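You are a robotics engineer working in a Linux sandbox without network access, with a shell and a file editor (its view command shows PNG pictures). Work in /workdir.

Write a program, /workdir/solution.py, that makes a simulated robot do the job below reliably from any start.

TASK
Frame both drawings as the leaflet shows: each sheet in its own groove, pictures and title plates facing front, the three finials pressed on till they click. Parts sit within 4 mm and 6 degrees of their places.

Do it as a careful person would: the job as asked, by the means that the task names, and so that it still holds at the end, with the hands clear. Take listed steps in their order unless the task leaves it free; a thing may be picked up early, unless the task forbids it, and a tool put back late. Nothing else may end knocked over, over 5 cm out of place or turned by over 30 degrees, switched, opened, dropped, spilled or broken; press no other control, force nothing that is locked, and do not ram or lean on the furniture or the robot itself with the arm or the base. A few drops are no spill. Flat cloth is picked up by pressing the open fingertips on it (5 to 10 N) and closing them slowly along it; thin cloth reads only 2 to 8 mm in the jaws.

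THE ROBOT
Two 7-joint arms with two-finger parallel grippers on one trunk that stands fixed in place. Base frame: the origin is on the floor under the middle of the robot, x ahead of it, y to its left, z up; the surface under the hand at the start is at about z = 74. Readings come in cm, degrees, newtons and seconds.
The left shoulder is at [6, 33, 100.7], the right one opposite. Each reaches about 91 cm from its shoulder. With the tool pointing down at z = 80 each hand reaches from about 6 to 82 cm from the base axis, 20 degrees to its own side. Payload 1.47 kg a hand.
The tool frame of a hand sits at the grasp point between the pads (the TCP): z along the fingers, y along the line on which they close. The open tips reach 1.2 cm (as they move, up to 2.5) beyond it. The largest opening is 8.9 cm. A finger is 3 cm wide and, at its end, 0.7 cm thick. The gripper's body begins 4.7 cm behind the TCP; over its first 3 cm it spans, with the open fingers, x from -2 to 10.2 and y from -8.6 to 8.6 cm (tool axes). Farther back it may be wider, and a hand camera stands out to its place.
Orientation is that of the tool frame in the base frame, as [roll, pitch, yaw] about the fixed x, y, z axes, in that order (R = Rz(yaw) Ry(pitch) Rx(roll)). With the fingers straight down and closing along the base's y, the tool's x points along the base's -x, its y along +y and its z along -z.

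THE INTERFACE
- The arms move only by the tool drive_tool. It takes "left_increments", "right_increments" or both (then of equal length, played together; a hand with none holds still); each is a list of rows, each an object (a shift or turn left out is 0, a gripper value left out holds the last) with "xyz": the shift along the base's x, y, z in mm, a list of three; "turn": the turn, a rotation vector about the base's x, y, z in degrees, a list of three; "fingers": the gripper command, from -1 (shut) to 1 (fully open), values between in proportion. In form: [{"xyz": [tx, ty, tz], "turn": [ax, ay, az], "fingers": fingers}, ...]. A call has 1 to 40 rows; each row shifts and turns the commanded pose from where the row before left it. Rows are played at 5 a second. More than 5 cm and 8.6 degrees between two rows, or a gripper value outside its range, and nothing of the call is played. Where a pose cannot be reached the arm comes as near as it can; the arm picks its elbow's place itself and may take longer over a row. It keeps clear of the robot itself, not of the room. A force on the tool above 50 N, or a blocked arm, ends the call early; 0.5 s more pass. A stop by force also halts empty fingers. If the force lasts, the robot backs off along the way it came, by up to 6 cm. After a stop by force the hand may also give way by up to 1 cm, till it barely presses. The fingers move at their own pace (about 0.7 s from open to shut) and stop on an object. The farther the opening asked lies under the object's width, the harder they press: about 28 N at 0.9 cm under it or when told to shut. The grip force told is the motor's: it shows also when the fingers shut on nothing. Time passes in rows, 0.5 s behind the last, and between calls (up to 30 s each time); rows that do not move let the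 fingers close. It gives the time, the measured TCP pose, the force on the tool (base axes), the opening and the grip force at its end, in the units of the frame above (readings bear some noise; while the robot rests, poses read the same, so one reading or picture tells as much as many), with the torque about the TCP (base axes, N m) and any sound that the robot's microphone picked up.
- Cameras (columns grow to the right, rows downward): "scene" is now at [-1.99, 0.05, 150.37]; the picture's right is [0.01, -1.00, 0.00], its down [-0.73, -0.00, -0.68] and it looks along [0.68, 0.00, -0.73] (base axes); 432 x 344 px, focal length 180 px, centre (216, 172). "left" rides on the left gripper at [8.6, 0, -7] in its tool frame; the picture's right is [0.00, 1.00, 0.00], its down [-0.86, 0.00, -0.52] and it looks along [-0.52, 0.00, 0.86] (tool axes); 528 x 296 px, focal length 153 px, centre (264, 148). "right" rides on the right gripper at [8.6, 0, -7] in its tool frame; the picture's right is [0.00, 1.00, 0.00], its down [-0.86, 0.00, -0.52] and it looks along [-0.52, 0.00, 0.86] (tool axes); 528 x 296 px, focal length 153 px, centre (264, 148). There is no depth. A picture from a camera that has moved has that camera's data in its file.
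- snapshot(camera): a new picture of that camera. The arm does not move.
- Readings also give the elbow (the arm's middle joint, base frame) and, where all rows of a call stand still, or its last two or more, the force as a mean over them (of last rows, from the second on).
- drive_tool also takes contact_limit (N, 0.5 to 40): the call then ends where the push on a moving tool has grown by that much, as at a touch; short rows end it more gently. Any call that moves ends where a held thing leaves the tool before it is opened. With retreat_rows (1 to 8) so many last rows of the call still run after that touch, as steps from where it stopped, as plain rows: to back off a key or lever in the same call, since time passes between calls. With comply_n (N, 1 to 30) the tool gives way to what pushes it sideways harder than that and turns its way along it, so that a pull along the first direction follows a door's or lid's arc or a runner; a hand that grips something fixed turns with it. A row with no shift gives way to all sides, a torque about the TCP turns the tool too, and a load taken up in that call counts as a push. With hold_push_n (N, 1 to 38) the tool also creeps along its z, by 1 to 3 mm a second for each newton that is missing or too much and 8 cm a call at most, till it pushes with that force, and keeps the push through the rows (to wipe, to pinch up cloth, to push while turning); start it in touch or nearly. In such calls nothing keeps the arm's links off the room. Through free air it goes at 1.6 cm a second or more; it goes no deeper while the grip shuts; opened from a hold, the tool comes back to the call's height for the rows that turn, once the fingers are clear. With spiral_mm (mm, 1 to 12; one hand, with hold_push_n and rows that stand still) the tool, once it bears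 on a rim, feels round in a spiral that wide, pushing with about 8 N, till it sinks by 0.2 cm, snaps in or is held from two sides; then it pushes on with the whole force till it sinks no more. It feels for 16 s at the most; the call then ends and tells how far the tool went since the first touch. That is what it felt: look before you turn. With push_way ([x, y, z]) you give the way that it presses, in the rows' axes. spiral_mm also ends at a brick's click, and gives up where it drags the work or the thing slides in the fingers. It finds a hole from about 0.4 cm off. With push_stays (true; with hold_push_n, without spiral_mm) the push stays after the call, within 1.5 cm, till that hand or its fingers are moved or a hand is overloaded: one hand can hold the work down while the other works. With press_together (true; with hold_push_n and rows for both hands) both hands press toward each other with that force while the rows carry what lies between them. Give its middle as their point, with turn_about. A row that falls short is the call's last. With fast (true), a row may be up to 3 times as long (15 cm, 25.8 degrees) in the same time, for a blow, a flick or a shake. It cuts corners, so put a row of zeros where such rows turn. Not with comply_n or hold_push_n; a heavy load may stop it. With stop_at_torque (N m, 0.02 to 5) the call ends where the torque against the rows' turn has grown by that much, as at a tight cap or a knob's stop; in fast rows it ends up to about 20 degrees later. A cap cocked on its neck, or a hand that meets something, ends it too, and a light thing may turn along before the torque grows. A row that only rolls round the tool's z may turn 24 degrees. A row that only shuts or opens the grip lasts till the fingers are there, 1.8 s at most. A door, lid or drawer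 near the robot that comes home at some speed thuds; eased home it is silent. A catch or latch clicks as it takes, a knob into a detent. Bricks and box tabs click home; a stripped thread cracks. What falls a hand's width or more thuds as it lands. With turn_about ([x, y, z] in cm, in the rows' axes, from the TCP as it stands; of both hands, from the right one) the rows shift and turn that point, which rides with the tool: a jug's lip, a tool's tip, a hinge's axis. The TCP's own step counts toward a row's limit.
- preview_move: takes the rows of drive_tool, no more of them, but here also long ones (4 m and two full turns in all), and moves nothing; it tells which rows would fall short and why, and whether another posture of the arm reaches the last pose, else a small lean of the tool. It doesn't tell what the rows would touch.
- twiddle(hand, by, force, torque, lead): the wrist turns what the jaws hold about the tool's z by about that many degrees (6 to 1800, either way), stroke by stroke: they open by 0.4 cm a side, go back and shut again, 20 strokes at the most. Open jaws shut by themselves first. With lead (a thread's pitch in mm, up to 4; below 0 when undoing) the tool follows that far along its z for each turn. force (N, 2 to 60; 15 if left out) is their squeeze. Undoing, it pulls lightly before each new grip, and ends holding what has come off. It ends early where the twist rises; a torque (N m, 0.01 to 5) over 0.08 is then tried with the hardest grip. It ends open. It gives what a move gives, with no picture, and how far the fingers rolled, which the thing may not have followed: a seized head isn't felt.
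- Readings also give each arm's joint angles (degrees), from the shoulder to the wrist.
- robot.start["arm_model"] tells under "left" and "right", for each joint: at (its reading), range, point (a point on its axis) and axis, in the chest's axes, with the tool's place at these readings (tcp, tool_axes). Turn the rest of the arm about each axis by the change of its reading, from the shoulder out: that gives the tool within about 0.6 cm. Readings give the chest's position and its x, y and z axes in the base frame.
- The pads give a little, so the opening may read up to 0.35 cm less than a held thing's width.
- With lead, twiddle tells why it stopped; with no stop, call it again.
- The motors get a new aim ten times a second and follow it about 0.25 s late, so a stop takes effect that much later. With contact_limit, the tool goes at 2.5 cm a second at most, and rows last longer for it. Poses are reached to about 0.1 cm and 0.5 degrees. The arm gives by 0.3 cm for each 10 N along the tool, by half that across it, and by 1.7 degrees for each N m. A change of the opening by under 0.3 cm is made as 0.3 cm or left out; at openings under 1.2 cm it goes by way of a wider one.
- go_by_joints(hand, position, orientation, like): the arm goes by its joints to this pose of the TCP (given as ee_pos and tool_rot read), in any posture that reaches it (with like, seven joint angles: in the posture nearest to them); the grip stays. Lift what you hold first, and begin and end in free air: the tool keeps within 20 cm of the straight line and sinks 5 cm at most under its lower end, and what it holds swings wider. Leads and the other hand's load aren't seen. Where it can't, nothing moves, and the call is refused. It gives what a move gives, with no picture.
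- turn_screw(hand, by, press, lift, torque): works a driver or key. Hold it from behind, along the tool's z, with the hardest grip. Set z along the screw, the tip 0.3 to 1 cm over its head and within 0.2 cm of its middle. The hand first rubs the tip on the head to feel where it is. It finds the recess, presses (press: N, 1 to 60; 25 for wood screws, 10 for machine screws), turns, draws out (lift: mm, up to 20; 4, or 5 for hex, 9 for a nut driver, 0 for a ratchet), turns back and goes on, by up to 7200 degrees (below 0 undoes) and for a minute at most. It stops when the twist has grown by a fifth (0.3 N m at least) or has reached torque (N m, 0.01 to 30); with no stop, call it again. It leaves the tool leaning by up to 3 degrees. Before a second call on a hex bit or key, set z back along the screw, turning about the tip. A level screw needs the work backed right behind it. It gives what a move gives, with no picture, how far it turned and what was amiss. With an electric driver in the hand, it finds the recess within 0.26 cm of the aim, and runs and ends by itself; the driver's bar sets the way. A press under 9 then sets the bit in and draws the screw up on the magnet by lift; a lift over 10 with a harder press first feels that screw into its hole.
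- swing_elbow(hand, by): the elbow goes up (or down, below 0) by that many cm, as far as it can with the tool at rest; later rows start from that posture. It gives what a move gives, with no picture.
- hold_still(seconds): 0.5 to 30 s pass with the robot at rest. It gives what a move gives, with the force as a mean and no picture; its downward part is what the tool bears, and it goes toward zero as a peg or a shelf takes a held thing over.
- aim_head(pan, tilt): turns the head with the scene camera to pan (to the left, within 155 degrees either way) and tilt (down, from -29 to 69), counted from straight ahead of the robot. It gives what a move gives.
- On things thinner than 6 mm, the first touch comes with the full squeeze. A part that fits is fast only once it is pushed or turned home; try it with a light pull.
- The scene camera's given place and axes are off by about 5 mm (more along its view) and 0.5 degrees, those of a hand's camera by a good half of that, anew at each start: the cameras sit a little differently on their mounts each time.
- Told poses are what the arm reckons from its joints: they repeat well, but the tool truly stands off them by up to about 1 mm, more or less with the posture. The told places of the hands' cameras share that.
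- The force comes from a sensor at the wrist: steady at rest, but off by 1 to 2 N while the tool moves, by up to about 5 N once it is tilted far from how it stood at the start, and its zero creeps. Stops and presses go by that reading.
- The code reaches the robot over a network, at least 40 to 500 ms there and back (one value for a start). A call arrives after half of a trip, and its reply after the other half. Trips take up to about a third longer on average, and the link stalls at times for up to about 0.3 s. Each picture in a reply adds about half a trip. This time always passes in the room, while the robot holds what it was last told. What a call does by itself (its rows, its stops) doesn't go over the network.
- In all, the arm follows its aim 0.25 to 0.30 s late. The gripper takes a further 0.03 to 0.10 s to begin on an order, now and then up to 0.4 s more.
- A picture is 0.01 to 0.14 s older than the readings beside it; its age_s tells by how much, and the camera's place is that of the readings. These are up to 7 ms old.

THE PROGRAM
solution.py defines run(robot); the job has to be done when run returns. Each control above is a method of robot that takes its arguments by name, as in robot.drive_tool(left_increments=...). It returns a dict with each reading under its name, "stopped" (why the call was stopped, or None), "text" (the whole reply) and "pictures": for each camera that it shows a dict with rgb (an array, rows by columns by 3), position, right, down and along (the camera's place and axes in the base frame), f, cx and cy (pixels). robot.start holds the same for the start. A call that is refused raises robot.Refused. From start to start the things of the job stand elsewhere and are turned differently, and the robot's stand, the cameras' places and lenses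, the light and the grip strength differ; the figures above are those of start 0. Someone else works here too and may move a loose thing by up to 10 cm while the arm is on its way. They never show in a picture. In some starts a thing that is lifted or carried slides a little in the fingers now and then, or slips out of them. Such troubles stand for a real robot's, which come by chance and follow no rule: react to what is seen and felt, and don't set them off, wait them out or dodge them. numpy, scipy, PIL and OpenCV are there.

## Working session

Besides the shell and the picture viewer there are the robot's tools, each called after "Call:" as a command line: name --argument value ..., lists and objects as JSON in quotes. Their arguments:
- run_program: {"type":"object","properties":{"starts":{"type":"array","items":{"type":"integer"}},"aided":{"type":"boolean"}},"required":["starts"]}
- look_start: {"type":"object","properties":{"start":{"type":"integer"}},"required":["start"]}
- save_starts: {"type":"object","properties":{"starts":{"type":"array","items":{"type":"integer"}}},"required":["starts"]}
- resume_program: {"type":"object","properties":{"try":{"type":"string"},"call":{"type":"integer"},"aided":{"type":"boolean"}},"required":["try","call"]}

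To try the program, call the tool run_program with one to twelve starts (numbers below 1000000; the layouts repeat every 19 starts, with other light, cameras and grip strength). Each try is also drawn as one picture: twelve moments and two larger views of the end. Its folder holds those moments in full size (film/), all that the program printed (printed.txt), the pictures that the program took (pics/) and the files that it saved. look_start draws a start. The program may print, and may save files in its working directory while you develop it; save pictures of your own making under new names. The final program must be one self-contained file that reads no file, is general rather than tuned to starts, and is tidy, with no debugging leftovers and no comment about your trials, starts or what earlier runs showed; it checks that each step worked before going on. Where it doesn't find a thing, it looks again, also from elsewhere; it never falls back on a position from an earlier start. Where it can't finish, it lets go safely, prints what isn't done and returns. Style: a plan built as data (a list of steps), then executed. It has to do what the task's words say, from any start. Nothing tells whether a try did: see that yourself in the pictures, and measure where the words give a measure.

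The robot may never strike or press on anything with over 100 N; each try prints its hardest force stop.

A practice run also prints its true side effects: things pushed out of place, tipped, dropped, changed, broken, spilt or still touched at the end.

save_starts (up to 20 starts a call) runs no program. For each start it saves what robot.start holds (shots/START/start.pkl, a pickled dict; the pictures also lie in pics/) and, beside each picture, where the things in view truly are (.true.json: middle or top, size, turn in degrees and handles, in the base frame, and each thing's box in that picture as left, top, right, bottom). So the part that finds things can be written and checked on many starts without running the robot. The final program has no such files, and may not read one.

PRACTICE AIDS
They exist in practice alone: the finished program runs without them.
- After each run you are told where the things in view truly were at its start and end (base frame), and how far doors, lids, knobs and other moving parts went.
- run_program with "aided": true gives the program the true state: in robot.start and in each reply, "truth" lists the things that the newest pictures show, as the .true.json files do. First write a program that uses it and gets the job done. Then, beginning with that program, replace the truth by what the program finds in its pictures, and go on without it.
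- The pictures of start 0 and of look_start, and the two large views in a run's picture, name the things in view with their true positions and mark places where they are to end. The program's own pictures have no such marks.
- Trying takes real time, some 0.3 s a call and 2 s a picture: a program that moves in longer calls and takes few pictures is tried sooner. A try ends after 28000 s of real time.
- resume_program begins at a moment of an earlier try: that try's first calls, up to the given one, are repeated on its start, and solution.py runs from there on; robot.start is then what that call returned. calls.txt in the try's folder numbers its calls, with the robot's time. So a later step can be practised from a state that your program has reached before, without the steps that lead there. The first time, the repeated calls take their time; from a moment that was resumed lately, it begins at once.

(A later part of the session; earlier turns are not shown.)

```bash
cd /workdir && cat src/d_sight.py src/e_hunt.py
```

```text
# ---------------------------------------------------------------------------- fitting edges to pictures

Placed = namedtuple("Placed", "shape pose")
Probes = namedtuple("Probes", "points pixels normals lengths peaks weights")
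Fit = namedtuple("Fit", "pose support share matches")

# The ranges of warmth and of greenness of each material, against the grey of the table.
COLOURS = {"walnut": ((0.15, 1.0), (-0.25, -0.022)), "board": ((0.28, 0.85), (-0.04, 0.025)),
           "beech": ((0.22, 0.6), (0.0, 0.09)), "gold": ((0.45, 2.5), (0.1, 0.7)), "green": ((-0.4, 0.3), (0.06, 0.4)),
           "cream": ((0.08, 0.36), (0.0, 0.06)), "blue": ((-0.2, 0.2), (-0.03, 0.035)),
           "silver": ((-0.15, 0.3), (-0.03, 0.045)), "glass": ((-0.15, 0.0), (0.012, 0.06))}


class Camera:
    """What has been learnt of a camera: how it truly sits on its mount, and its colour cast."""

    def __init__(self, name):
        self.name, self.offset, self.white = name, np.eye(4), None


class View:
    """One picture, with the robot's own parts as they stood in it."""

    def __init__(self, camera, picture, screens):
        self.camera, self.screens = camera, screens
        self.rgb = picture["rgb"].astype(np.float32)
        axes = np.column_stack([picture[key] for key in ("right", "down", "along")])
        self.told = pose(picture["position"], Rotation.from_matrix(axes).as_matrix())
        self.focal, self.centre = picture["f"], np.array([picture["cx"], picture["cy"]])
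        self.size = np.array(self.rgb.shape[1::-1])

    @property
    def pose(self):
        return self.told @ self.camera.offset

    def project(self, points, at=None):
        """Pixels and depths of points in the base frame."""
        local = apply(inverse(self.pose if at is None else at), points)
        depth = np.maximum(local[..., 2], 0.5)
        return self.centre + self.focal * local[..., :2] / depth[..., None], local[..., 2]

    def shows(self, pixels, depth, margin=2):
        return (depth > 1.0) & ((pixels > margin) & (pixels < self.size - margin)).all(axis=-1)

    def sample(self, image, pixels):
        where = (pixels - 0.5).astype(np.float32).reshape(-1, pixels.shape[-2], 2)
        values = cv2.remap(image, where, None, cv2.INTER_CUBIC, borderMode=cv2.BORDER_REPLICATE)
        return values.reshape(pixels.shape[:-1] + image.shape[2:])

    def hidden(self, points, things):
        """Which points are screened by the robot or by these placed shapes."""
        eye = self.pose[:3, 3]
        rays = points - eye
        rays /= np.linalg.norm(rays, axis=1, keepdims=True)
        result = np.zeros(len(points), bool)
        for shape, at in list(things) + self.screens:
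            to_middle = apply(at, shape.middle) - eye
            near = np.flatnonzero(to_middle @ to_middle - (rays @ to_middle) ** 2 < shape.radius ** 2)
            if len(near):
                back = inverse(at)
                local_eye, local = apply(back, eye), apply(back, points[near])
                for colour, solid in zip(shape.colours, shape.solids):
                    if colour != "glass" and solid.distance(local_eye) > 0:
                        result[near] |= solid.hides(local_eye, local)
        return result

    def balance(self):
        """Learns the camera's colour cast from the grey of the table."""
        points = corners(np.arange(26, 80, 2), np.arange(-44, 45, 2), [TABLE])
        pixels, depth = self.project(points)
        colours = self.sample(self.rgb, pixels[self.shows(pixels, depth) & ~self.hidden(points, [])]) + 1
        self.camera.white = np.median(colours / colours.mean(axis=1, keepdims=True), axis=0)

    def tints(self):
        """For each pixel its lightness, warmth (red against blue) and greenness, on a logarithmic scale."""
        red, green, blue = cv2.split(np.log(cv2.GaussianBlur(self.rgb, (0, 0), 0.6) / self.camera.white + 8).astype(np.float32))
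        return (red + green + blue) / 3, red - blue, green - (red + blue) / 2

    def likeness(self, colour):
        """For each pixel, from 0 to 1, how well it has the colour."""
        result = 1.0
        for tint, (low, high), soft in zip(self.tints[1:], COLOURS[colour], (0.06, 0.015)):
            result = result * np.clip(np.minimum(tint - low, high - tint) / soft + 0.5, 0, 1)
        return result

    def cover(self, things, colours=None):
        """A mask of the pixels that the solids of these colours take up."""
        mask = np.zeros(self.rgb.shape[:2], np.uint8)
        for shape, at in things:
            for colour, solid in zip(shape.colours, shape.solids):
                pixels, depth = self.project(apply(at, solid.corners))
                if (colours is None or colour in colours) and depth.max() > 1 and depth.min() > -3:
                    cv2.fillConvexPoly(mask, cv2.convexHull((pixels - 0.5).round().astype(np.int32)), 1)
        return cv2.dilate(mask, np.ones((3, 3))) > 0

    def slope(self, points, normals, about, at=None):
        """Pixels by which edge points move along their normals for each cm and degree of a twist of frame `about`."""
        at = self.pose if at is None else at
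        local = apply(inverse(at), points)
        tilt = -(normals * local[:, :2]).sum(axis=1) / local[:, 2]
        way = (np.column_stack([normals, tilt]) * self.focal / local[:, 2:]) @ at[:3, :3].T
        return np.hstack([way @ about[:3, :3], np.radians(np.cross(points - about[:3, 3], way)) @ about[:3, :3]])

    def probe(self, things, others, reach):
        """Cuts the visible edges of placed shapes into short pieces and finds the colour steps across each."""
        edges = np.vstack([np.concatenate([apply(at, shape.edges[:, :2]), shape.edges[:, 2:] @ at[:3, :3].T], axis=1)
                           for shape, at in things])
        facing = np.einsum("nkj,nj->nk", edges[:, 2:], self.pose[:3, 3] - edges[:, 0]) > 0
        bend = (edges[:, 2] * edges[:, 3]).sum(axis=1)
        rounded = (bend > 0.6) & (bend < 0.99995)
        ends = edges[np.where(rounded, facing.sum(axis=1) == 1, facing.any(axis=1)), :2]
        pixels, depth = self.project(ends)
        spans = np.minimum(np.linalg.norm(pixels[:, 1] - pixels[:, 0], axis=1), 400)
        counts = np.where((depth.max(axis=1) > 1) & (spans > 0.5), np.ceil(spans / 7), 0).astype(int)
        edge = np.repeat(np.arange(len(ends)), counts)
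        piece = np.arange(len(edge)) - np.repeat(np.cumsum(counts) - counts, counts)
        shares = (piece[:, None] + np.linspace(0.1, 0.9, 5)) / counts[edge, None]
        points = ends[edge, :1] + shares[..., None] * (ends[edge, 1:] - ends[edge, :1])
        pixels, depth = self.project(points)
        keep = self.shows(pixels, depth).all(axis=1)
        keep[keep] = ~self.hidden(points[keep, ::2].reshape(-1, 3), things + others).reshape(-1, 3).any(axis=1)
        if not keep.any():
            return None
        points, pixels = points[keep, 2], pixels[keep]
        along = pixels[:, -1] - pixels[:, 0]
        lengths = np.linalg.norm(along, axis=1) + 1e-6
        normals = along[:, ::-1] * (-1, 1) / lengths[:, None]
        offsets = np.arange(-reach - 1.5, reach + 1.6, 0.5)
        profile = self.sample(self.rgb, pixels[:, None] + offsets[:, None, None] * normals[:, None, None]).mean(axis=2)
        step = np.linalg.norm(profile[:, 2:] - profile[:, :-2], axis=2)
        before, here, after = step[:, :-2], step[:, 1:-1], step[:, 2:]
        strength = np.where((here > before) & (here >= after), here, 0)
        places = offsets[2:-2] + 0.25 * (after - before) / np.maximum(2 * here - before - after, 1e-3)
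        best = np.argsort(-strength, axis=1)[:, :4]
        strength = np.take_along_axis(strength, best, axis=1)
        weights = strength ** 2 / (strength ** 2 + 6.0 ** 2) * np.sqrt(strength / (strength[:, :1] + 1e-6))
        return Probes(points, pixels[:, 2], normals, np.minimum(lengths / 5.6, 1.5),
                      np.take_along_axis(places, best, axis=1), weights)


def agreement(offsets, peaks, weights, blur):
    """How well each probe, moved by its offset, meets each of its colour steps."""
    return weights * np.exp(-0.5 * ((offsets[..., None] - peaks) / blur) ** 2)


def settle(slope, peaks, weights, lengths, start, prior, blurs):
    """Moves the unknowns (in units of their spread) till the probes lie on the steps nearest to them."""
    x, rows = start, np.arange(len(peaks))
    for blur in blurs:
        met = agreement(slope @ x, peaks, weights, blur)
        nearest = met.argmax(axis=1)
        weight = lengths * met[rows, nearest] / max(blur, 0.7) ** 2
        x = np.linalg.solve((slope.T * weight) @ slope + np.eye(len(x)), slope.T @ (weight * peaks[rows, nearest]) - prior)
    return x


def fit_edges(pieces, start, spread, views, others, about=None):
    """The pose near `start` at which the edges of the pieces (shapes placed in its frame) match the views.

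    `spread` holds the likely error along and about each axis of the frame `about`.
    """
    about = start if about is None else about
    spread, total, random = np.array(spread, float), np.zeros(6), np.random.default_rng(0)
    extent = max(np.linalg.norm(apply(start @ at, shape.middle) - about[:3, 3]) + shape.radius for shape, at in pieces)
    doubt = spread[:3].max() + np.radians(spread[3:].max()) * extent / 2
    for stage in range(3):
        at = about @ twist(total * spread) @ inverse(about) @ start
        things = [Placed(shape, at @ local) for shape, local in pieces]
        found = []
        for view in views:
            scale = view.focal / max(np.linalg.norm(view.pose[:3, 3] - about[:3, 3]), 8.0)
            probes = view.probe(things, others, np.clip(2.5 * doubt * scale, 3, 24) if stage == 0 else 3)
            if probes is not None:
                found.append((view, probes))
        if not found:
            return Fit(start, 0.0, 0.0, [])
        slope = np.vstack([view.slope(p.points, p.normals, about) for view, p in found]) * spread
        peaks, weights, lengths = (np.concatenate([getattr(p, key) for _, p in found]) for key in ("peaks", "weights", "lengths"))
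        starts = [np.zeros(6)]
        if stage == 0:
            tries = random.normal(size=(1500, 6))
            blur = np.clip(0.4 * np.median(np.linalg.norm(slope, axis=1)), 0.8, 3.0)
            scores = agreement(tries @ slope.T, peaks, weights, blur).max(axis=2) @ lengths
            starts += list(tries[np.argsort(-scores)[:12]])
        blurs = (blur, blur, 0.7 * blur + 0.2, 1.0, 0.8, 0.8) if stage == 0 else (1.0, 0.8, 0.6, 0.6)
        ends = [settle(slope, peaks, weights, lengths, x, total, blurs) for x in starts]
        step = max(ends, key=lambda x: agreement(slope @ x, peaks, weights, 0.7).max(axis=1) @ lengths - 0.3 * x @ x)
        total = total + step
    matches, support = [], 0.0
    for view, p in found:
        met = agreement(view.slope(p.points, p.normals, about) * spread @ step, p.peaks, p.weights, 0.7)
        offsets = p.peaks[np.arange(len(met)), met.argmax(axis=1)]
        weight = met.max(axis=1) * p.lengths
        matches.append((view, apply(inverse(at), p.points), p.pixels + offsets[:, None] * p.normals, p.normals, weight))
        support += weight.sum()
    return Fit(about @ twist(total * spread) @ inverse(about) @ start, support, support / lengths.sum(), matches)


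MOUNT_DOUBT = np.array([0.3, 0.3, 0.4, 0.35, 0.35, 0.35])
ARM_DOUBT = np.array([0.05, 0.05, 0.05, 0.08, 0.08, 0.08])
ON_TABLE = np.array([1.0, 1.0, 0.02, 0.02, 0.02, 2.0])


def calibrate(camera, sightings):
    """Finds how a camera sits on its mount. A sighting is a thing's pose, its spread and its matches in some views.

    The spread is None for the fingers, which ride with the camera. Returns the things' corrected poses.
    """
    views = list({id(match[0]): match[0] for _, _, matches in sightings for match in matches}.values())
    spreads = np.array([MOUNT_DOUBT] + [ARM_DOUBT] * len(views)
                       + [np.zeros(6) if spread is None else spread for _, spread, _ in sightings])
    x = np.zeros_like(spreads)
    for blur in (6.0, 2.0, 1.0, 0.6, 0.5, 0.5):
        changes = [twist(six) for six in x * spreads]
        system, pull = np.eye(x.size), -x.ravel()
        for thing, (at, spread, matches) in enumerate(sightings, 1 + len(views)):
            at = at @ changes[thing]
            for view, local, pixels, normals, weight in matches:
                shot = 1 + views.index(view)
                eye = view.told @ changes[0] @ (np.eye(4) if spread is None else changes[shot])
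                points = apply(at, local)
                miss = ((pixels - view.project(points, eye)[0]) * normals).sum(axis=1)
                slope = np.zeros((len(points),) + x.shape)
                slope[:, 0] = -view.slope(points, normals, eye, eye)
                slope[:, shot] = 0 if spread is None else slope[:, 0]
                slope[:, thing] = view.slope(points, normals, at, eye)
                slope = (slope * spreads).reshape(len(points), -1)
                weighted = slope.T * (weight / (1 + (miss / blur) ** 2) / 0.6 ** 2)
                system += weighted @ slope
                pull += weighted @ miss
        x += np.linalg.solve(system, pull).reshape(x.shape)
    camera.offset = twist(x[0] * spreads[0])
    return [at @ twist(six) for (at, _, _), six in zip(sightings, (x * spreads)[1 + len(views):])]


# ---------------------------------------------------------------------------- searching by colour

class Evidence:
    """What some views say for (up to 1) and against (down to -1) a thing of one colour being at a point."""

    def __init__(self, views, colour, others):
        self.views, self.maps = views, []
        for view in views:
            like = view.likeness(colour)
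            screened = view.cover([thing for thing in others if thing.shape.colours[0] not in ("beech", "glass")])
            verdict = np.where(screened, like, 2 * like - 1)
            verdict[view.cover(others, (colour,)) | view.cover(view.screens)] = 0
            self.maps.append(verdict.astype(np.float32))

    def at(self, points):
        total = np.zeros(points.shape[:-1])
        for view, verdict in zip(self.views, self.maps):
            pixels, depth = view.project(points)
            columns, rows = np.moveaxis(np.clip(pixels, 0, view.size - 1).astype(int), -1, 0)
            total += np.where(view.shows(pixels, depth, 0), verdict[rows, columns], 0)
        return total / len(self.views)

    def of(self, shape, poses):
        """The mean verdict on a shape at each of many poses."""
        return self.at(np.einsum("nij,pj->npi", poses[:, :3, :3], shape.filling) + poses[:, None, :3, 3]).mean(axis=1)

    def improve(self, shape, start, spread):
        """A pose near `start` with a better verdict; `spread` is along and about the base's axes."""
        random, best = np.random.default_rng(0), start
        for scale in (1.0, 0.8, 0.6, 0.4, 0.3):
            steps = random.normal(size=(80, 6)) * spread * scale
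            steps[0] = 0
            about = pose(apply(best, shape.middle))
            tries = np.array([about @ twist(step) @ inverse(about) @ best for step in steps])
            best = about @ twist(steps[np.argsort(-self.of(shape, tries))[:6]].mean(axis=0)) @ inverse(about) @ best
        return best

    def sweep(self, shape, rests, spots, count, turn=12):
        """The best few poses of a shape that rests in one of these ways on one of these spots."""
        poses = []
        for rest in rests:
            lowest = apply(rest, shape.corners - shape.middle)[:, 2].min()
            middles = spots - lowest * Z
            verdicts = self.at(middles[:, None] + shape.radius / 6 * np.vstack([np.eye(3)[:2], -np.eye(3)[:2]])).mean(axis=1)
            middles = middles[np.argsort(-verdicts + 1e-3 * np.random.default_rng(0).random(len(spots)))[:600]]
            for yaw in range(0, 360, turn):
                some = np.repeat([spin(Z, yaw) @ rest @ pose(-shape.middle)], len(middles), axis=0)
                some[:, :3, 3] += middles
                poses.append(some)
        poses = np.concatenate(poses)
        poses = poses[np.argsort(-self.of(shape, poses))[:3000]]
        found = []
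        while len(poses) and len(found) < count:
            found.append(poses[0])
            far = np.linalg.norm(poses[:, :3, 3] - poses[0, :3, 3], axis=1) > shape.radius / 2
            poses = poses[far | (np.einsum("nij,ij->n", poses[:, :3, :3], poses[0, :3, :3]) < 2.4)]
        return found
```

```bash
cd /workdir && cat dv.py dev0.py mk.sh py mont.py; cat t/s1.py; cat t/col1.py
```

```text
# offline development helpers
import glob,pickle,json,sys,time
src=''.join(open(f).read() for f in sorted(glob.glob('/workdir/src/[a-z]_*.py')))
exec(compile(src,'all','exec'),globals())
from PIL import Image, ImageDraw
np.set_printoptions(precision=2,suppress=True,linewidth=200)
def rundir(s): return f'/workdir/runs/{"013" if s<10 else "014"}_start{s}'
def toolpose(last,side): return pose(last[side+'_ee_pos'],Rotation.from_euler('xyz',last[side+'_tool_rot'],degrees=True).as_matrix())
def loadview(f,cam):
    o=pickle.load(open(f,'rb')); last=o['last']
    scr=[Placed(gripper(last[s+'_opening']),toolpose(last,s)) for s in('left','right')]
    v=View(cam,o['pic'],scr); v.last=last; v.truth=o['truth']; v.file=f
    return v
def overlay(v,things,others=(),crop=None,sc=3,col='lime',at=None,label=None):
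    l,t,r,b=crop or (0,0,*v.size)
    im=Image.fromarray(v.rgb.astype(np.uint8)).crop((l,t,r,b)).resize((int((r-l)*sc),int((b-t)*sc)),Image.BICUBIC); D=ImageDraw.Draw(im)
    for th in things:
        p=v.probe([th],[x for x in things if x is not th]+list(others),2)
        if p is None: continue
        for px,n,ln in zip(p.pixels,p.normals,p.lengths):
            d=n[::-1]*(-1,1)*ln*2.2; a=(px-d-(l,t))*sc; e=(px+d-(l,t))*sc
            D.line([*a,*e],fill=col)
    if label: D.text((3,3),label,fill='red')
    return im
def side(ims,out='/workdir/tmp/m.png',cols=None):
    cols=cols or len(ims)
    w=max(i.width for i in ims);h=max(i.height for i in ims)
    W=Image.new('RGB',(cols*w,-(-len(ims)//cols)*h))
    for i,im in enumerate(ims): W.paste(im,((i%cols)*w,(i//cols)*h))
    W.save(out)
def truths(s):
    T={}
    for f in glob.glob(rundir(s)+'/*.pkl'):
        for t in pickle.load(open(f,'rb'))['truth']: T[(t['name'],tuple(t['centre']))]=t
    return list(T.values())
def true_rack(T,sign):
    t=[t for t in T if ('pot s' if sign>0 else 'leaf s') in t['name']][0]; b=[t for t in T if 'backing' in t['name'] and t['centre'][1]*sign>0][0]
    R=spin(Z,t['yaw']+90); return pose(np.array(t['centre'][:2]+[75.8])-apply(R,[-10.5,6*sign,0]),R[:3,:3])
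def true_plinth(T):
    t=[t for t in T if 'plinth' in t['name']][0]; return pose(t['centre'][:2]+[76.4])@spin(Z,t['yaw'])

# ---- dev helpers
import pickle
from PIL import Image
np.set_printoptions(precision=2,suppress=True,linewidth=200)
def rd(h,tag=''):
    o=h.link.last; s=h.side
    print(tag,o[s+'_ee_pos'],'F',o[s+'_contact_force'],'T',o[s+'_torque'],'op',o[s+'_opening'],(o['stopped'] or '')[:40],'t',o['t'],o.get('heard',''))
def snap(link,cam,name=None):
    o=link.robot.snapshot(camera=cam)
    if name:
        Image.fromarray(o['pictures'][cam]['rgb']).save(name+'.png')
        pickle.dump({'pic':o['pictures'][cam],'last':{k:v for k,v in link.last.items() if k!='pictures'},'truth':o.get('truth')},open(name+'.pkl','wb'))
    return o
def truth(link,name,near=None,cam='scene',show=True):
    T=[t for t in snap(link,cam)['truth'] if name in t['name']]
    if near is not None: T=sorted(T,key=lambda t:np.linalg.norm(np.array(t['centre'][:2])-near[:2]))[:1]
    if show:
        for t in T: print('   truth',t['name'],t['centre'],t['yaw'],t['tilt'])
    return T
def tpose(t): return pose(t['centre'])@spin(Z,t['yaw'])
#!/bin/bash
# usage: mk.sh test.py  -> solution.py
cat src/[a-z]_*.py dev0.py "$1" > solution.py
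#!/bin/bash
PYTHONPATH=/workdir:$PYTHONPATH OMP_NUM_THREADS=1 OPENBLAS_NUM_THREADS=1 exec python "$@"
import sys
from PIL import Image, ImageDraw
# usage: mont.py out cols scale file[:box[:rot]] ...
out,cols,sc=sys.argv[1],int(sys.argv[2]),float(sys.argv[3])
ims=[]
for a in sys.argv[4:]:
    p=a.split(':'); im=Image.open(p[0]).convert('RGB')
    if len(p)>1 and p[1]: im=im.crop(tuple(map(int,p[1].split(','))))
    if len(p)>2: im=im.rotate(int(p[2]),expand=True)
    im=im.resize((int(im.width*sc),int(im.height*sc)),Image.BICUBIC)
    ImageDraw.Draw(im).text((4,4),p[0].split('/')[-1],fill='red'); ims.append(im)
w=max(i.width for i in ims);h=max(i.height for i in ims)
W=Image.new('RGB',(cols*w,-(-len(ims)//cols)*h))
for i,im in enumerate(ims): W.paste(im,((i%cols)*w,(i//cols)*h))
W.save(out)
from dv import *
I=np.eye(4); ims=[]
for s in range(19):
    T=truths(s); cam=Camera('scene'); v=loadview(f'{rundir(s)}/scene.pkl',cam); v.balance(); t0=time.time()
    out=[]; known=[]
    ev=Evidence([v],'beech',[])
    ev.maps[0]=np.maximum(ev.maps[0],np.where(v.tints[1]>.15,.4,-1)).astype(np.float32)
    for sign in(1,-1):
        sh=rack(sign); c=ev.sweep(sh,[I],corners(np.arange(35,85.),sign*np.arange(10,55.),[74]),8)
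        c=[p for p in c if p[0,0]>.7][0]; c=ev.improve(sh,c,np.array([1,1,0,0,0,4]))
        R=true_rack(T,sign); out+=[untwist(inverse(R)@c)[[0,1,5]]]
        f=fit_edges([(sh,I)],c,[1,1,.1,.1,.1,3],[v],[]); out+=[untwist(inverse(R)@f.pose)[[0,1,5]]]; known.append(Placed(sh,f.pose))
    ev=Evidence([v],'walnut',[]); c=ev.sweep(PLINTH,[I],corners(np.arange(30,85.),np.arange(-45,45.),[74]),2)
    P=true_plinth(T); c=ev.improve(PLINTH,c[0],np.array([1,1,0,0,0,4]))
    fs=[fit_edges([(PLINTH,I)],c@spin(Z,a),[.7,.7,.1,.1,.1,2],[v],known) for a in(0,180)]; f=max(fs,key=lambda f:f.support)
    print(s,*[o.round(1) for o in out],untwist(inverse(P)@f.pose)[[0,1,5]].round(1),np.array([f.share for f in fs]),f'{time.time()-t0:.1f}')
from dv import *
from collections import defaultdict
res=pickle.load(open('tmp/cal.pkl','rb'))
rng=np.random.default_rng(0)
def true_things(T):
    out=[]
    for t in T:
        n=t['name']; P=pose(t['centre'])@spin(Z,t['yaw'])
        if t['tilt']>3: continue
        if 'post' in n: out.append(Placed(POST,P@shift(0,0,-7.1)))
        elif 'rail' in n: out.append(Placed(RAIL,P@shift(0,0,-.6))); out.append(Placed(Shape(('x',box(28,5,-2,0))),P@shift(0,0,-.6)))
        elif 'finial' in n: out.append(Placed(FINIAL,P@shift(0,0,-1.5)))
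        elif 'plate' in n: out.append(Placed(title_plate('plate'+n[0]),P@shift(0,0,-.4)))
        elif 'mount' in n: out.append(Placed(window_mount(),P@shift(0,0,-6.75)))
        elif 'plinth' not in n: out.append(Placed(sheet({'gl':'glass','po':'cream','le':'blue','ba':'board'}[n[:2]]),P@shift(0,0,-6.75)))
    return out
def labels(v,things):
    lab=np.zeros(v.rgb.shape[:2],np.uint8); names=['bg']
    g=np.stack(np.meshgrid(np.arange(v.size[0])+.5,np.arange(v.size[1])+.5),-1)
    d=np.concatenate([(g-v.centre)/v.focal,np.ones(g.shape[:2]+(1,))],-1)@v.pose[:3,:3].T; e=v.pose[:3,3]
    t=(74-e[2])/np.minimum(d[...,2],-1e-6); W=e+t[...,None]*d
    depth=np.where((W[...,0]>26)&(W[...,0]<75)&(abs(W[...,1])<45),t,1e9); lab[depth<1e8]=1; names.append('table'); glass=np.zeros(lab.shape,bool); gd=np.full(lab.shape,1e9)
    for sh,at in things+v.screens:
        b=inverse(at); le=apply(b,e)
        for c,so in zip(sh.colours,sh.solids):
            px,dp=v.project(apply(at,so.corners))
            if dp.max()<0 or so.distance(le)<0: continue
            lo=np.clip(px.min(0),0,v.size).astype(int); hi=np.clip(px.max(0)+1,0,v.size).astype(int)
            if dp.min()<1: lo=(0,0);hi=v.size
            sl=np.s_[lo[1]:hi[1],lo[0]:hi[0]]; ld=d[sl]@b[:3,:3].T
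            a=so.planes[:,:3]@le+so.planes[:,3]; k=ld@so.planes[:,:3].T; tt=-a/np.where(abs(k)<1e-9,1e-9,k)
            en=np.where(k<0,tt,0).max(-1); ex=np.where(k>=0,tt,1e9).min(-1); hit=(en<ex)&(en<depth[sl])
            if c=='glass': gd[sl][hit]=en[hit]; continue
            if c not in names: names.append(c)
            lab[sl][hit]=names.index(c); depth[sl][hit]=en[hit]
    return lab,names,gd<depth
if __name__=='__main__':
  acc=defaultdict(list); wh=[]
  for (s,sd),(off,Re,Pe) in res.items():
    sign=1 if sd=='left' else -1; T=truths(s)
    cam=Camera(sd); cam.offset=off
    th=true_things(T)+[Placed(PLINTH,Pe),Placed(rack(sign),Re),Placed(rack(-sign),true_rack(T,-sign))]
    ws=[]
    for n in'P0123':
        v=loadview(f'{rundir(s)}/{sd}{n}.pkl',cam); lab,names,gl=labels(v,th); rgb=cv2.GaussianBlur(v.rgb,(0,0),.7)
        w=np.median(rgb[lab==1],0); ws.append(np.r_[w[1],100*np.log(w[0]/w[1]),100*np.log(w[2]/w[1])])
        for i,c in enumerate(names):
          for g in(0,1):
            m=cv2.erode(((lab==i)&(gl==g)).astype(np.uint8),np.ones((3,3) if 'plate' in c else (5,5)))>0
            px=rgb[m]
            if len(px): acc[c+'+g'*g].append(px[rng.integers(len(px),size=min(len(px),100))]/w)
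    if s<4: print(s,sd,np.array(ws).round(0).ravel())
  pickle.dump({k:np.vstack(v) for k,v in acc.items()},open('tmp/col.pkl','wb'))
  for k,a in acc.items():
    a=np.log(np.vstack(a)+.05); f=np.c_[a.mean(1),a[:,0]-a[:,2],a[:,1]-(a[:,0]+a[:,2])/2]
    print(f'{k:10s}',len(f),*[np.percentile(f[:,i],[5,50,95]) for i in range(3)])
```

```bash
cd /workdir && ./py mont.py tmp/m.png 2 1.6 start0/pics/000_scene.png runs/013_start3/scene.png runs/013_start4/scene.png runs/014_start14/scene.png; ls runs runs/013_start3; ls t; cat t/m2.py | head -120
```

```text
runs:
002_start1
003_start6
004_start6
005_start2
006_start2
007_start2
008_start2
009_start1
009_start12
009_start13
009_start14
009_start15
009_start2
009_start5
009_start7
010_start13
011_start2
012_start2
013_start0
013_start1
013_start2
013_start3
013_start4
013_start5
013_start6
013_start7
013_start8
013_start9
014_start10
014_start11
014_start12
014_start13
014_start14
014_start15
014_start16
014_start17
014_start18

runs/013_start3:
calls.txt
film
film.png
left0.pkl
left0.png
left1.pkl
left1.png
left2.pkl
left2.png
left3.pkl
left3.png
leftP.pkl
leftP.png
pics
printed.txt
right0.pkl
right0.png
right1.pkl
right1.png
right2.pkl
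right2.png
right3.pkl
right3.png
rightP.pkl
rightP.png
scene.pkl
scene.png
solution.py
cal1.py
cal2.py
cal3.py
col1.py
d1.py
m1.py
m2.py
o1.py
s1.py
def run(robot):
    k=Link(robot); L=Hand(k,'left'); R=Hand(k,'right')
    L.swing(pointing_down([42,38,108],90)); R.swing(pointing_down([42,-38,108],-90))
    yaw=-110.3
    P=pose([43.8,-1.9,76.4])@spin(Z,yaw)
    def rel(name,near,cam='scene'):
        for t in truth(k,name,near,show=False,cam=cam):
            print('   rel',t['name'],apply(inverse(P),t['centre']),t['yaw']-yaw,t['tilt'],t['centre'],t['foot_top_z'])
    h=R
    g=pointing_down([62,-17.1,78.7],0)
    h.swing(at_height(g,100)); h.move(at_height(g,84),opening=5); snap(k,'right','rail0'); h.move(g,pace=2,contact_limit=5); h.fingers(0); rd(h,'rail')
    h.move(at_height(g,82),pace=1); h.move(at_height(g,96))
    s=apply(P,[0,1.33,0]); d=pointing_down([s[0],s[1],92.1],yaw)
    h.move(at_height(d,96),moved(d,2.6*Z),rest=2); snap(k,'right','rail1'); rel('rail',s)
    st=h.move(moved(d,-.3*Z),pace=.3,contact_limit=6); rd(h,'seat'); snap(k,'right','rail2')
    h.fingers(5); h.move(at_height(d,100)); rel('rail',s); snap(k,'right','rail3')
    h.move(pointing_down([45,38*h.sign,108],-90))
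    for h,c,kx in[(R,[57,-23],1),(L,[57,29],-1),(L,[57,23.2],0)]:
        g=pointing_down([c[0],c[1],78.7],90*h.sign)
        h.move(at_height(g,100),opening=3.5); h.move(at_height(g,83)); snap(k,h.side,f'fin{kx}a'); h.move(g,pace=2,contact_limit=5); h.fingers(0); rd(h,'finial')
        h.move(at_height(g,81),pace=1); h.move(at_height(g,97)); snap(k,h.side,f'fin{kx}b')
        s=apply(P,[12.1*kx,1.33,0]); d=pointing_down([s[0],s[1],91.2+2.9],90*h.sign+yaw+90)
        h.move(at_height(d,97),moved(d,1.3*Z),rest=2); snap(k,h.side,f'fin{kx}c')
        st=h.move(moved(d,-.3*Z),pace=.2,contact_limit=4); rd(h,'seat'); rel('finial',s,h.side)
        h.fingers(3.5); h.move(at_height(d,98.5)); rel('finial',s,h.side); snap(k,h.side,f'fin{kx}d'); h.fingers(0)
        h.move(at_height(d,96),pace=.3,contact_limit=3); rd(h,'touch')
        for i in range(12):
            h.move(moved(h.aim,-.15*Z),rest=2); rd(h,'press')
            if k.heard('click') or abs(h.force[2])>42: break
        h.move(at_height(d,100)); rel('finial',s,h.side); snap(k,h.side,f'fin{kx}e')
        h.move(pointing_down([45,38*h.sign,108],90*h.sign))
    for h,c in[(L,[51.5,29]),(R,[51.5,-23])]:
        g=pointing_down([c[0]-.72,c[1],78.6],0,50)
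        h.swing(at_height(g,100)); print(h.reading('joint angles'))
        h.move(at_height(g,83),opening=6.6); snap(k,h.side,f'plate{h.side}a'); h.move(g,pace=1,contact_limit=5); h.fingers(0); rd(h,'plate'); print(h.reading('joint angles'))
        h.move(at_height(g,81),pace=.5); snap(k,h.side,f'plate{h.side}b')
        s=apply(P,[-6.05*h.sign,-3.0-.72,0]); d=pointing_down([s[0],s[1],80.0],yaw+90,50)
        e=moved(at_height(d,83),-3*P[:3,1])
        h.move(at_height(g,83),moved(at_height(g,83),-12*X),e,moved(d,.5*Z),rest=2); rd(h,'hover'); snap(k,h.side,f'plate{h.side}c'); print(h.reading('joint angles'))
        for off in(0,.1,-.1,.2,-.2):
            e=moved(d,P[:3,1]*off); h.move(moved(e,.4*Z))
            h.move(moved(e,-.9*Z),pace=.2,contact_limit=3); rd(h,f'enter {off}')
            if h.pose[2,3]<79.5: break
        h.fingers(6.6); h.move(moved(h.aim,4*Z)); rel('plate',s,h.side); snap(k,h.side,f'plate{h.side}d')
        h.move(moved(h.aim,-5*P[:3,1]+10*Z)); h.swing(pointing_down([42,38*h.sign,108],90*h.sign))
```

View /workdir/tmp/m.png

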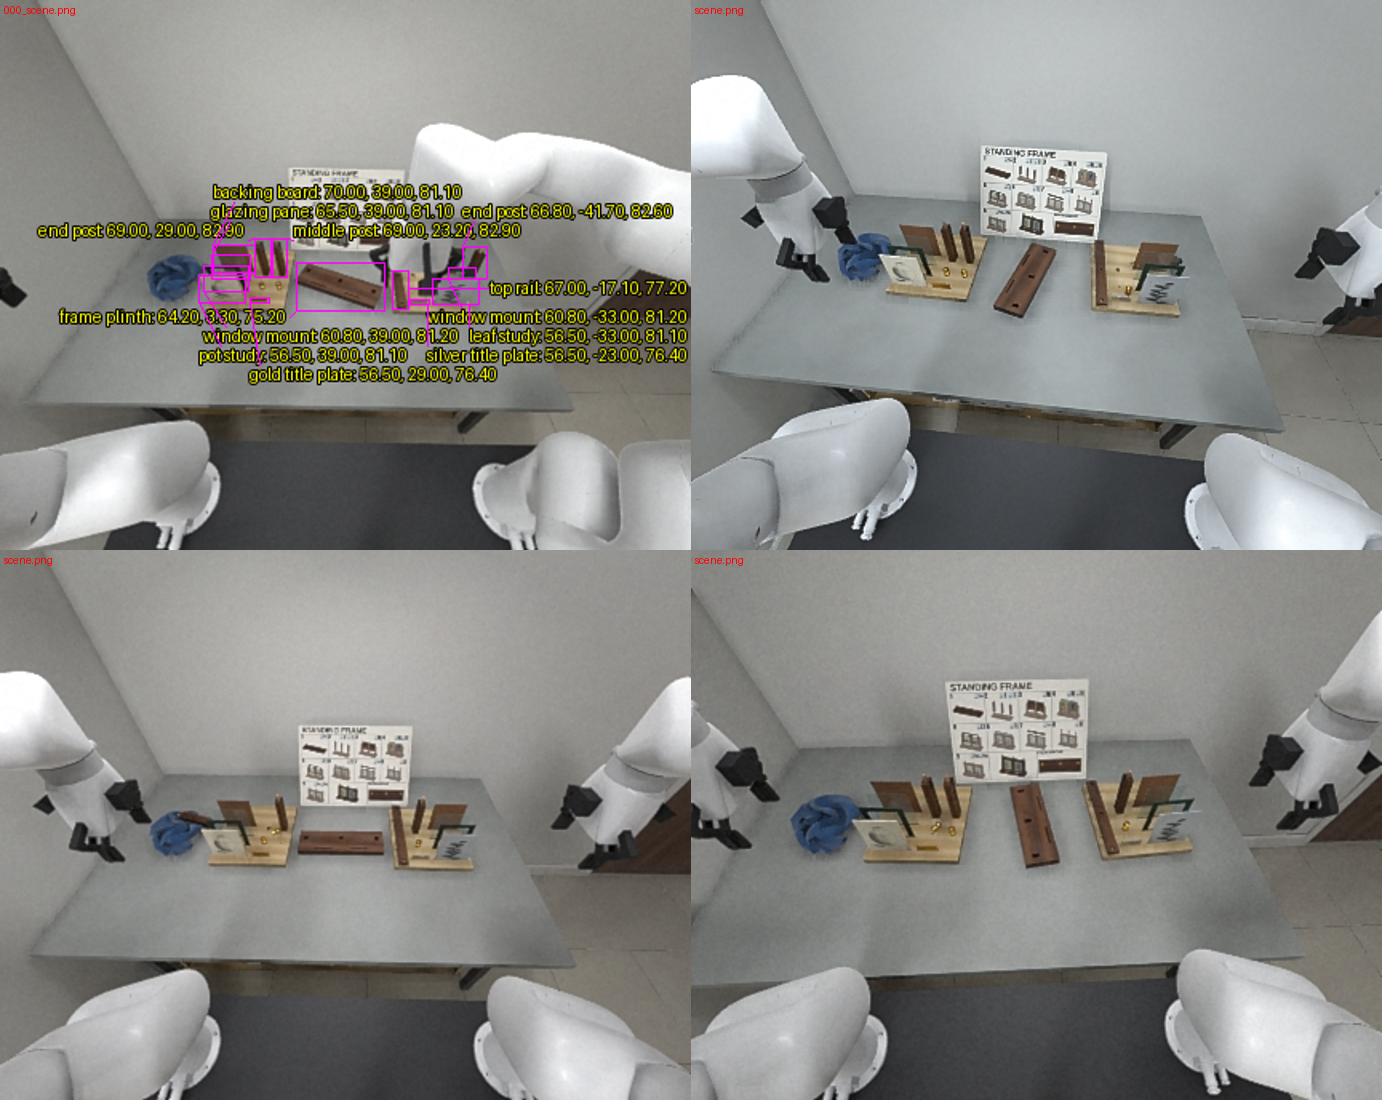

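```bash
cd /workdir && cat t/cal3.py | head -50; sed -n '/^def run/,$p' runs/007_start2/solution.py | head -70; grep -n "def " runs/007_start2/solution.py | head -40
```

```text
from dv import *
res=pickle.load(open('tmp/cal.pkl','rb'))
for sd in('left','right'):
    A=np.array([untwist(v[0]) for k,v in res.items() if k[1]==sd]); print(sd,A.mean(0),A.std(0))
# mean pictures of the fingers, rectified with the calibrated mounts, on the plane x=1.5 (tool) and y=half
ims=[]
for n,op in(('0',8.9),('1',5),('2',0)):
    acc=[];acc2=[]
    for (s,sd),(off,Re,Pe) in res.items():
        cam=Camera(sd); cam.offset=off; v=loadview(f'{rundir(s)}/{sd}{n}.pkl',cam); T=toolpose(v.last,sd); o=v.last[sd+'_opening']
        for sg in(-1,1):
            a=np.arange(-1,3,.0125); z=np.arange(3.2,-2.3,-.0125)
            Pn=np.stack(np.broadcast_arrays(1.5,sg*(o/2+a[None]),z[:,None]),-1)
            acc.append(v.sample(v.rgb,v.project(apply(T,Pn))[0]))
            x=np.arange(-2,2,.0125)
            Pn=np.stack(np.broadcast_arrays(x[None],sg*(o/2),z[:,None]),-1)
            acc2.append(v.sample(v.rgb,v.project(apply(T,Pn))[0]))
    print(o)
    for ac,x0 in((acc,-1),(acc2,-2))[:2 if op else 1]:
        im=Image.fromarray(np.clip(np.median(ac,0)*1.6,0,255).astype(np.uint8)); D=ImageDraw.Draw(im)
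        for g in np.arange(-3,3.1,.5):
            D.line([(g-x0)*80,0,(g-x0)*80,440],fill=(255,0,0) if g%1==0 else (0,120,255)); D.line([0,(3.2-g)*80,320,(3.2-g)*80],fill=(255,0,0) if g%1==0 else (0,120,255))
            if g%1==0: D.text(((g-x0)*80+2,0),f'{g:g}',fill='yellow'); D.text((0,(3.2-g)*80),f'{g:g}',fill='yellow')
        ims.append(im)
side(ims)
def run(robot):
    b=B(robot)
    joints(b,'right',[38,-22,100],0)
    joints(b,'left',[40,45,108],0)
    h='right'
    grip(b,h,5)
    R=Rz(35)@Rx(15)@Ry(-45)@down(0)
    c=min([np.array([-1.5,s*2.85,tipz(5)]) for s in(1,-1)],key=lambda c:(R@c)[2]); off=R@c
    print(R,off)
    def sock(t,k):
        a=np.radians(t['yaw']); return np.array(t['centre'][:2]+[76.4])+Rz(t['yaw'])@[12.1*k,1.5,0]
    def drag(k,d,first=False):
        t=truth(b,'plinth')[0]; s=sock(t,k)
        b.go(h,s-off+[0,0,4],R)
        if first:
            b.snap(h,'S0')
            b.go(h,s-off+[3,0,1],R); b.go(h,s-off+[3,0,-1],R,step=.2,contact_limit=3); print('top',b.pose(h)[0]+off)
            b.go(h,s-off+[3,0,1],R)
        b.go(h,s-off+[0,0,.5],R)
        b.go(h,s-off+[0,0,-1.2],R,step=.2,contact_limit=3); print('in',b.pose(h)[0]+off-s)
        if first: b.snap(h,'S1')
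        p=b.pose(h)[0]+[0,0,.1]
        if callable(d): d=d(s,t)
        for i in (1,2):
            b.go(h,p+np.array(d)*i/2,R,step=1.5); rd(b,h,'drag')
        b.go(h,b.pose(h)[0]+[0,0,4],R)
        t=truth(b,'plinth')[0]; print('slip',sock(t,k)-s-d)
    drag(0,[-16,4,0],True)
    drag(1,lambda s,t:Rz(t['yaw']+12)@[0,11,0])
    drag(-1,lambda s,t:Rz(t['yaw']+12)@[0,-11,0])
    drag(1,lambda s,t:Rz(t['yaw']+12)@[0,11,0])
    b.go(h,[40,-20,100],down(0))
3:def rpy(r): return Rot.from_euler('xyz', r, degrees=True).as_matrix()
4:def Rz(a): return Rot.from_euler('z', a, degrees=True).as_matrix()
5:def Ry(a): return Rot.from_euler('y', a, degrees=True).as_matrix()
6:def Rx(a): return Rot.from_euler('x', a, degrees=True).as_matrix()
9:    def __init__(s,robot):
11:    def pose(s,h): return np.array(s.last[h+'_ee_pos']), rpy(s.last[h+'_tool_rot'])
12:    def rows(s,h,p,R=None,step=4.0,ang=8.0,fingers=None):
20:    def drive(s,h,rows,**k):
24:    def go(s,h,p,R=None,step=4.0,fingers=None,**k):
30:    def snap(s,c,name):
36:def cam_pose(eye,target,up=(0,0,1),flip=False):
45:def down(psi): return Rz(psi+180)@DOWN
46:def eul(R): return Rot.from_matrix(R).as_euler('xyz',degrees=True).tolist()
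47:def joints(b,h,p,psi,R=None):
53:def grip(b,h,cm,n=1):
57:def frame(z,x):
60:def snap2(b,c,name):
67:def truth(b,name,cam='scene'):
72:def rd(b,h,tag=''):
76:def go(s,h,p,R=None,step=4.0,fingers=None,**k):
81:def tipz(w): return float(np.interp(w,[0,1,2,3,4,6,7.5,8.9],[2.45,2.52,2.54,2.5,2.42,2.13,1.76,1.24]))
82:def rd(b,h,tag=''):
85:def run(robot):
94:    def sock(t,k):
96:    def drag(k,d,first=False):
```

```bash
cd /workdir && ./py mont.py tmp/m.png 2 1.4 runs/013_start3/right2.png runs/013_start3/right0.png runs/013_start4/left2.png runs/013_start4/left1.png runs/014_start15/left2.png runs/014_start15/left0.png
```

```text
(no output)
```

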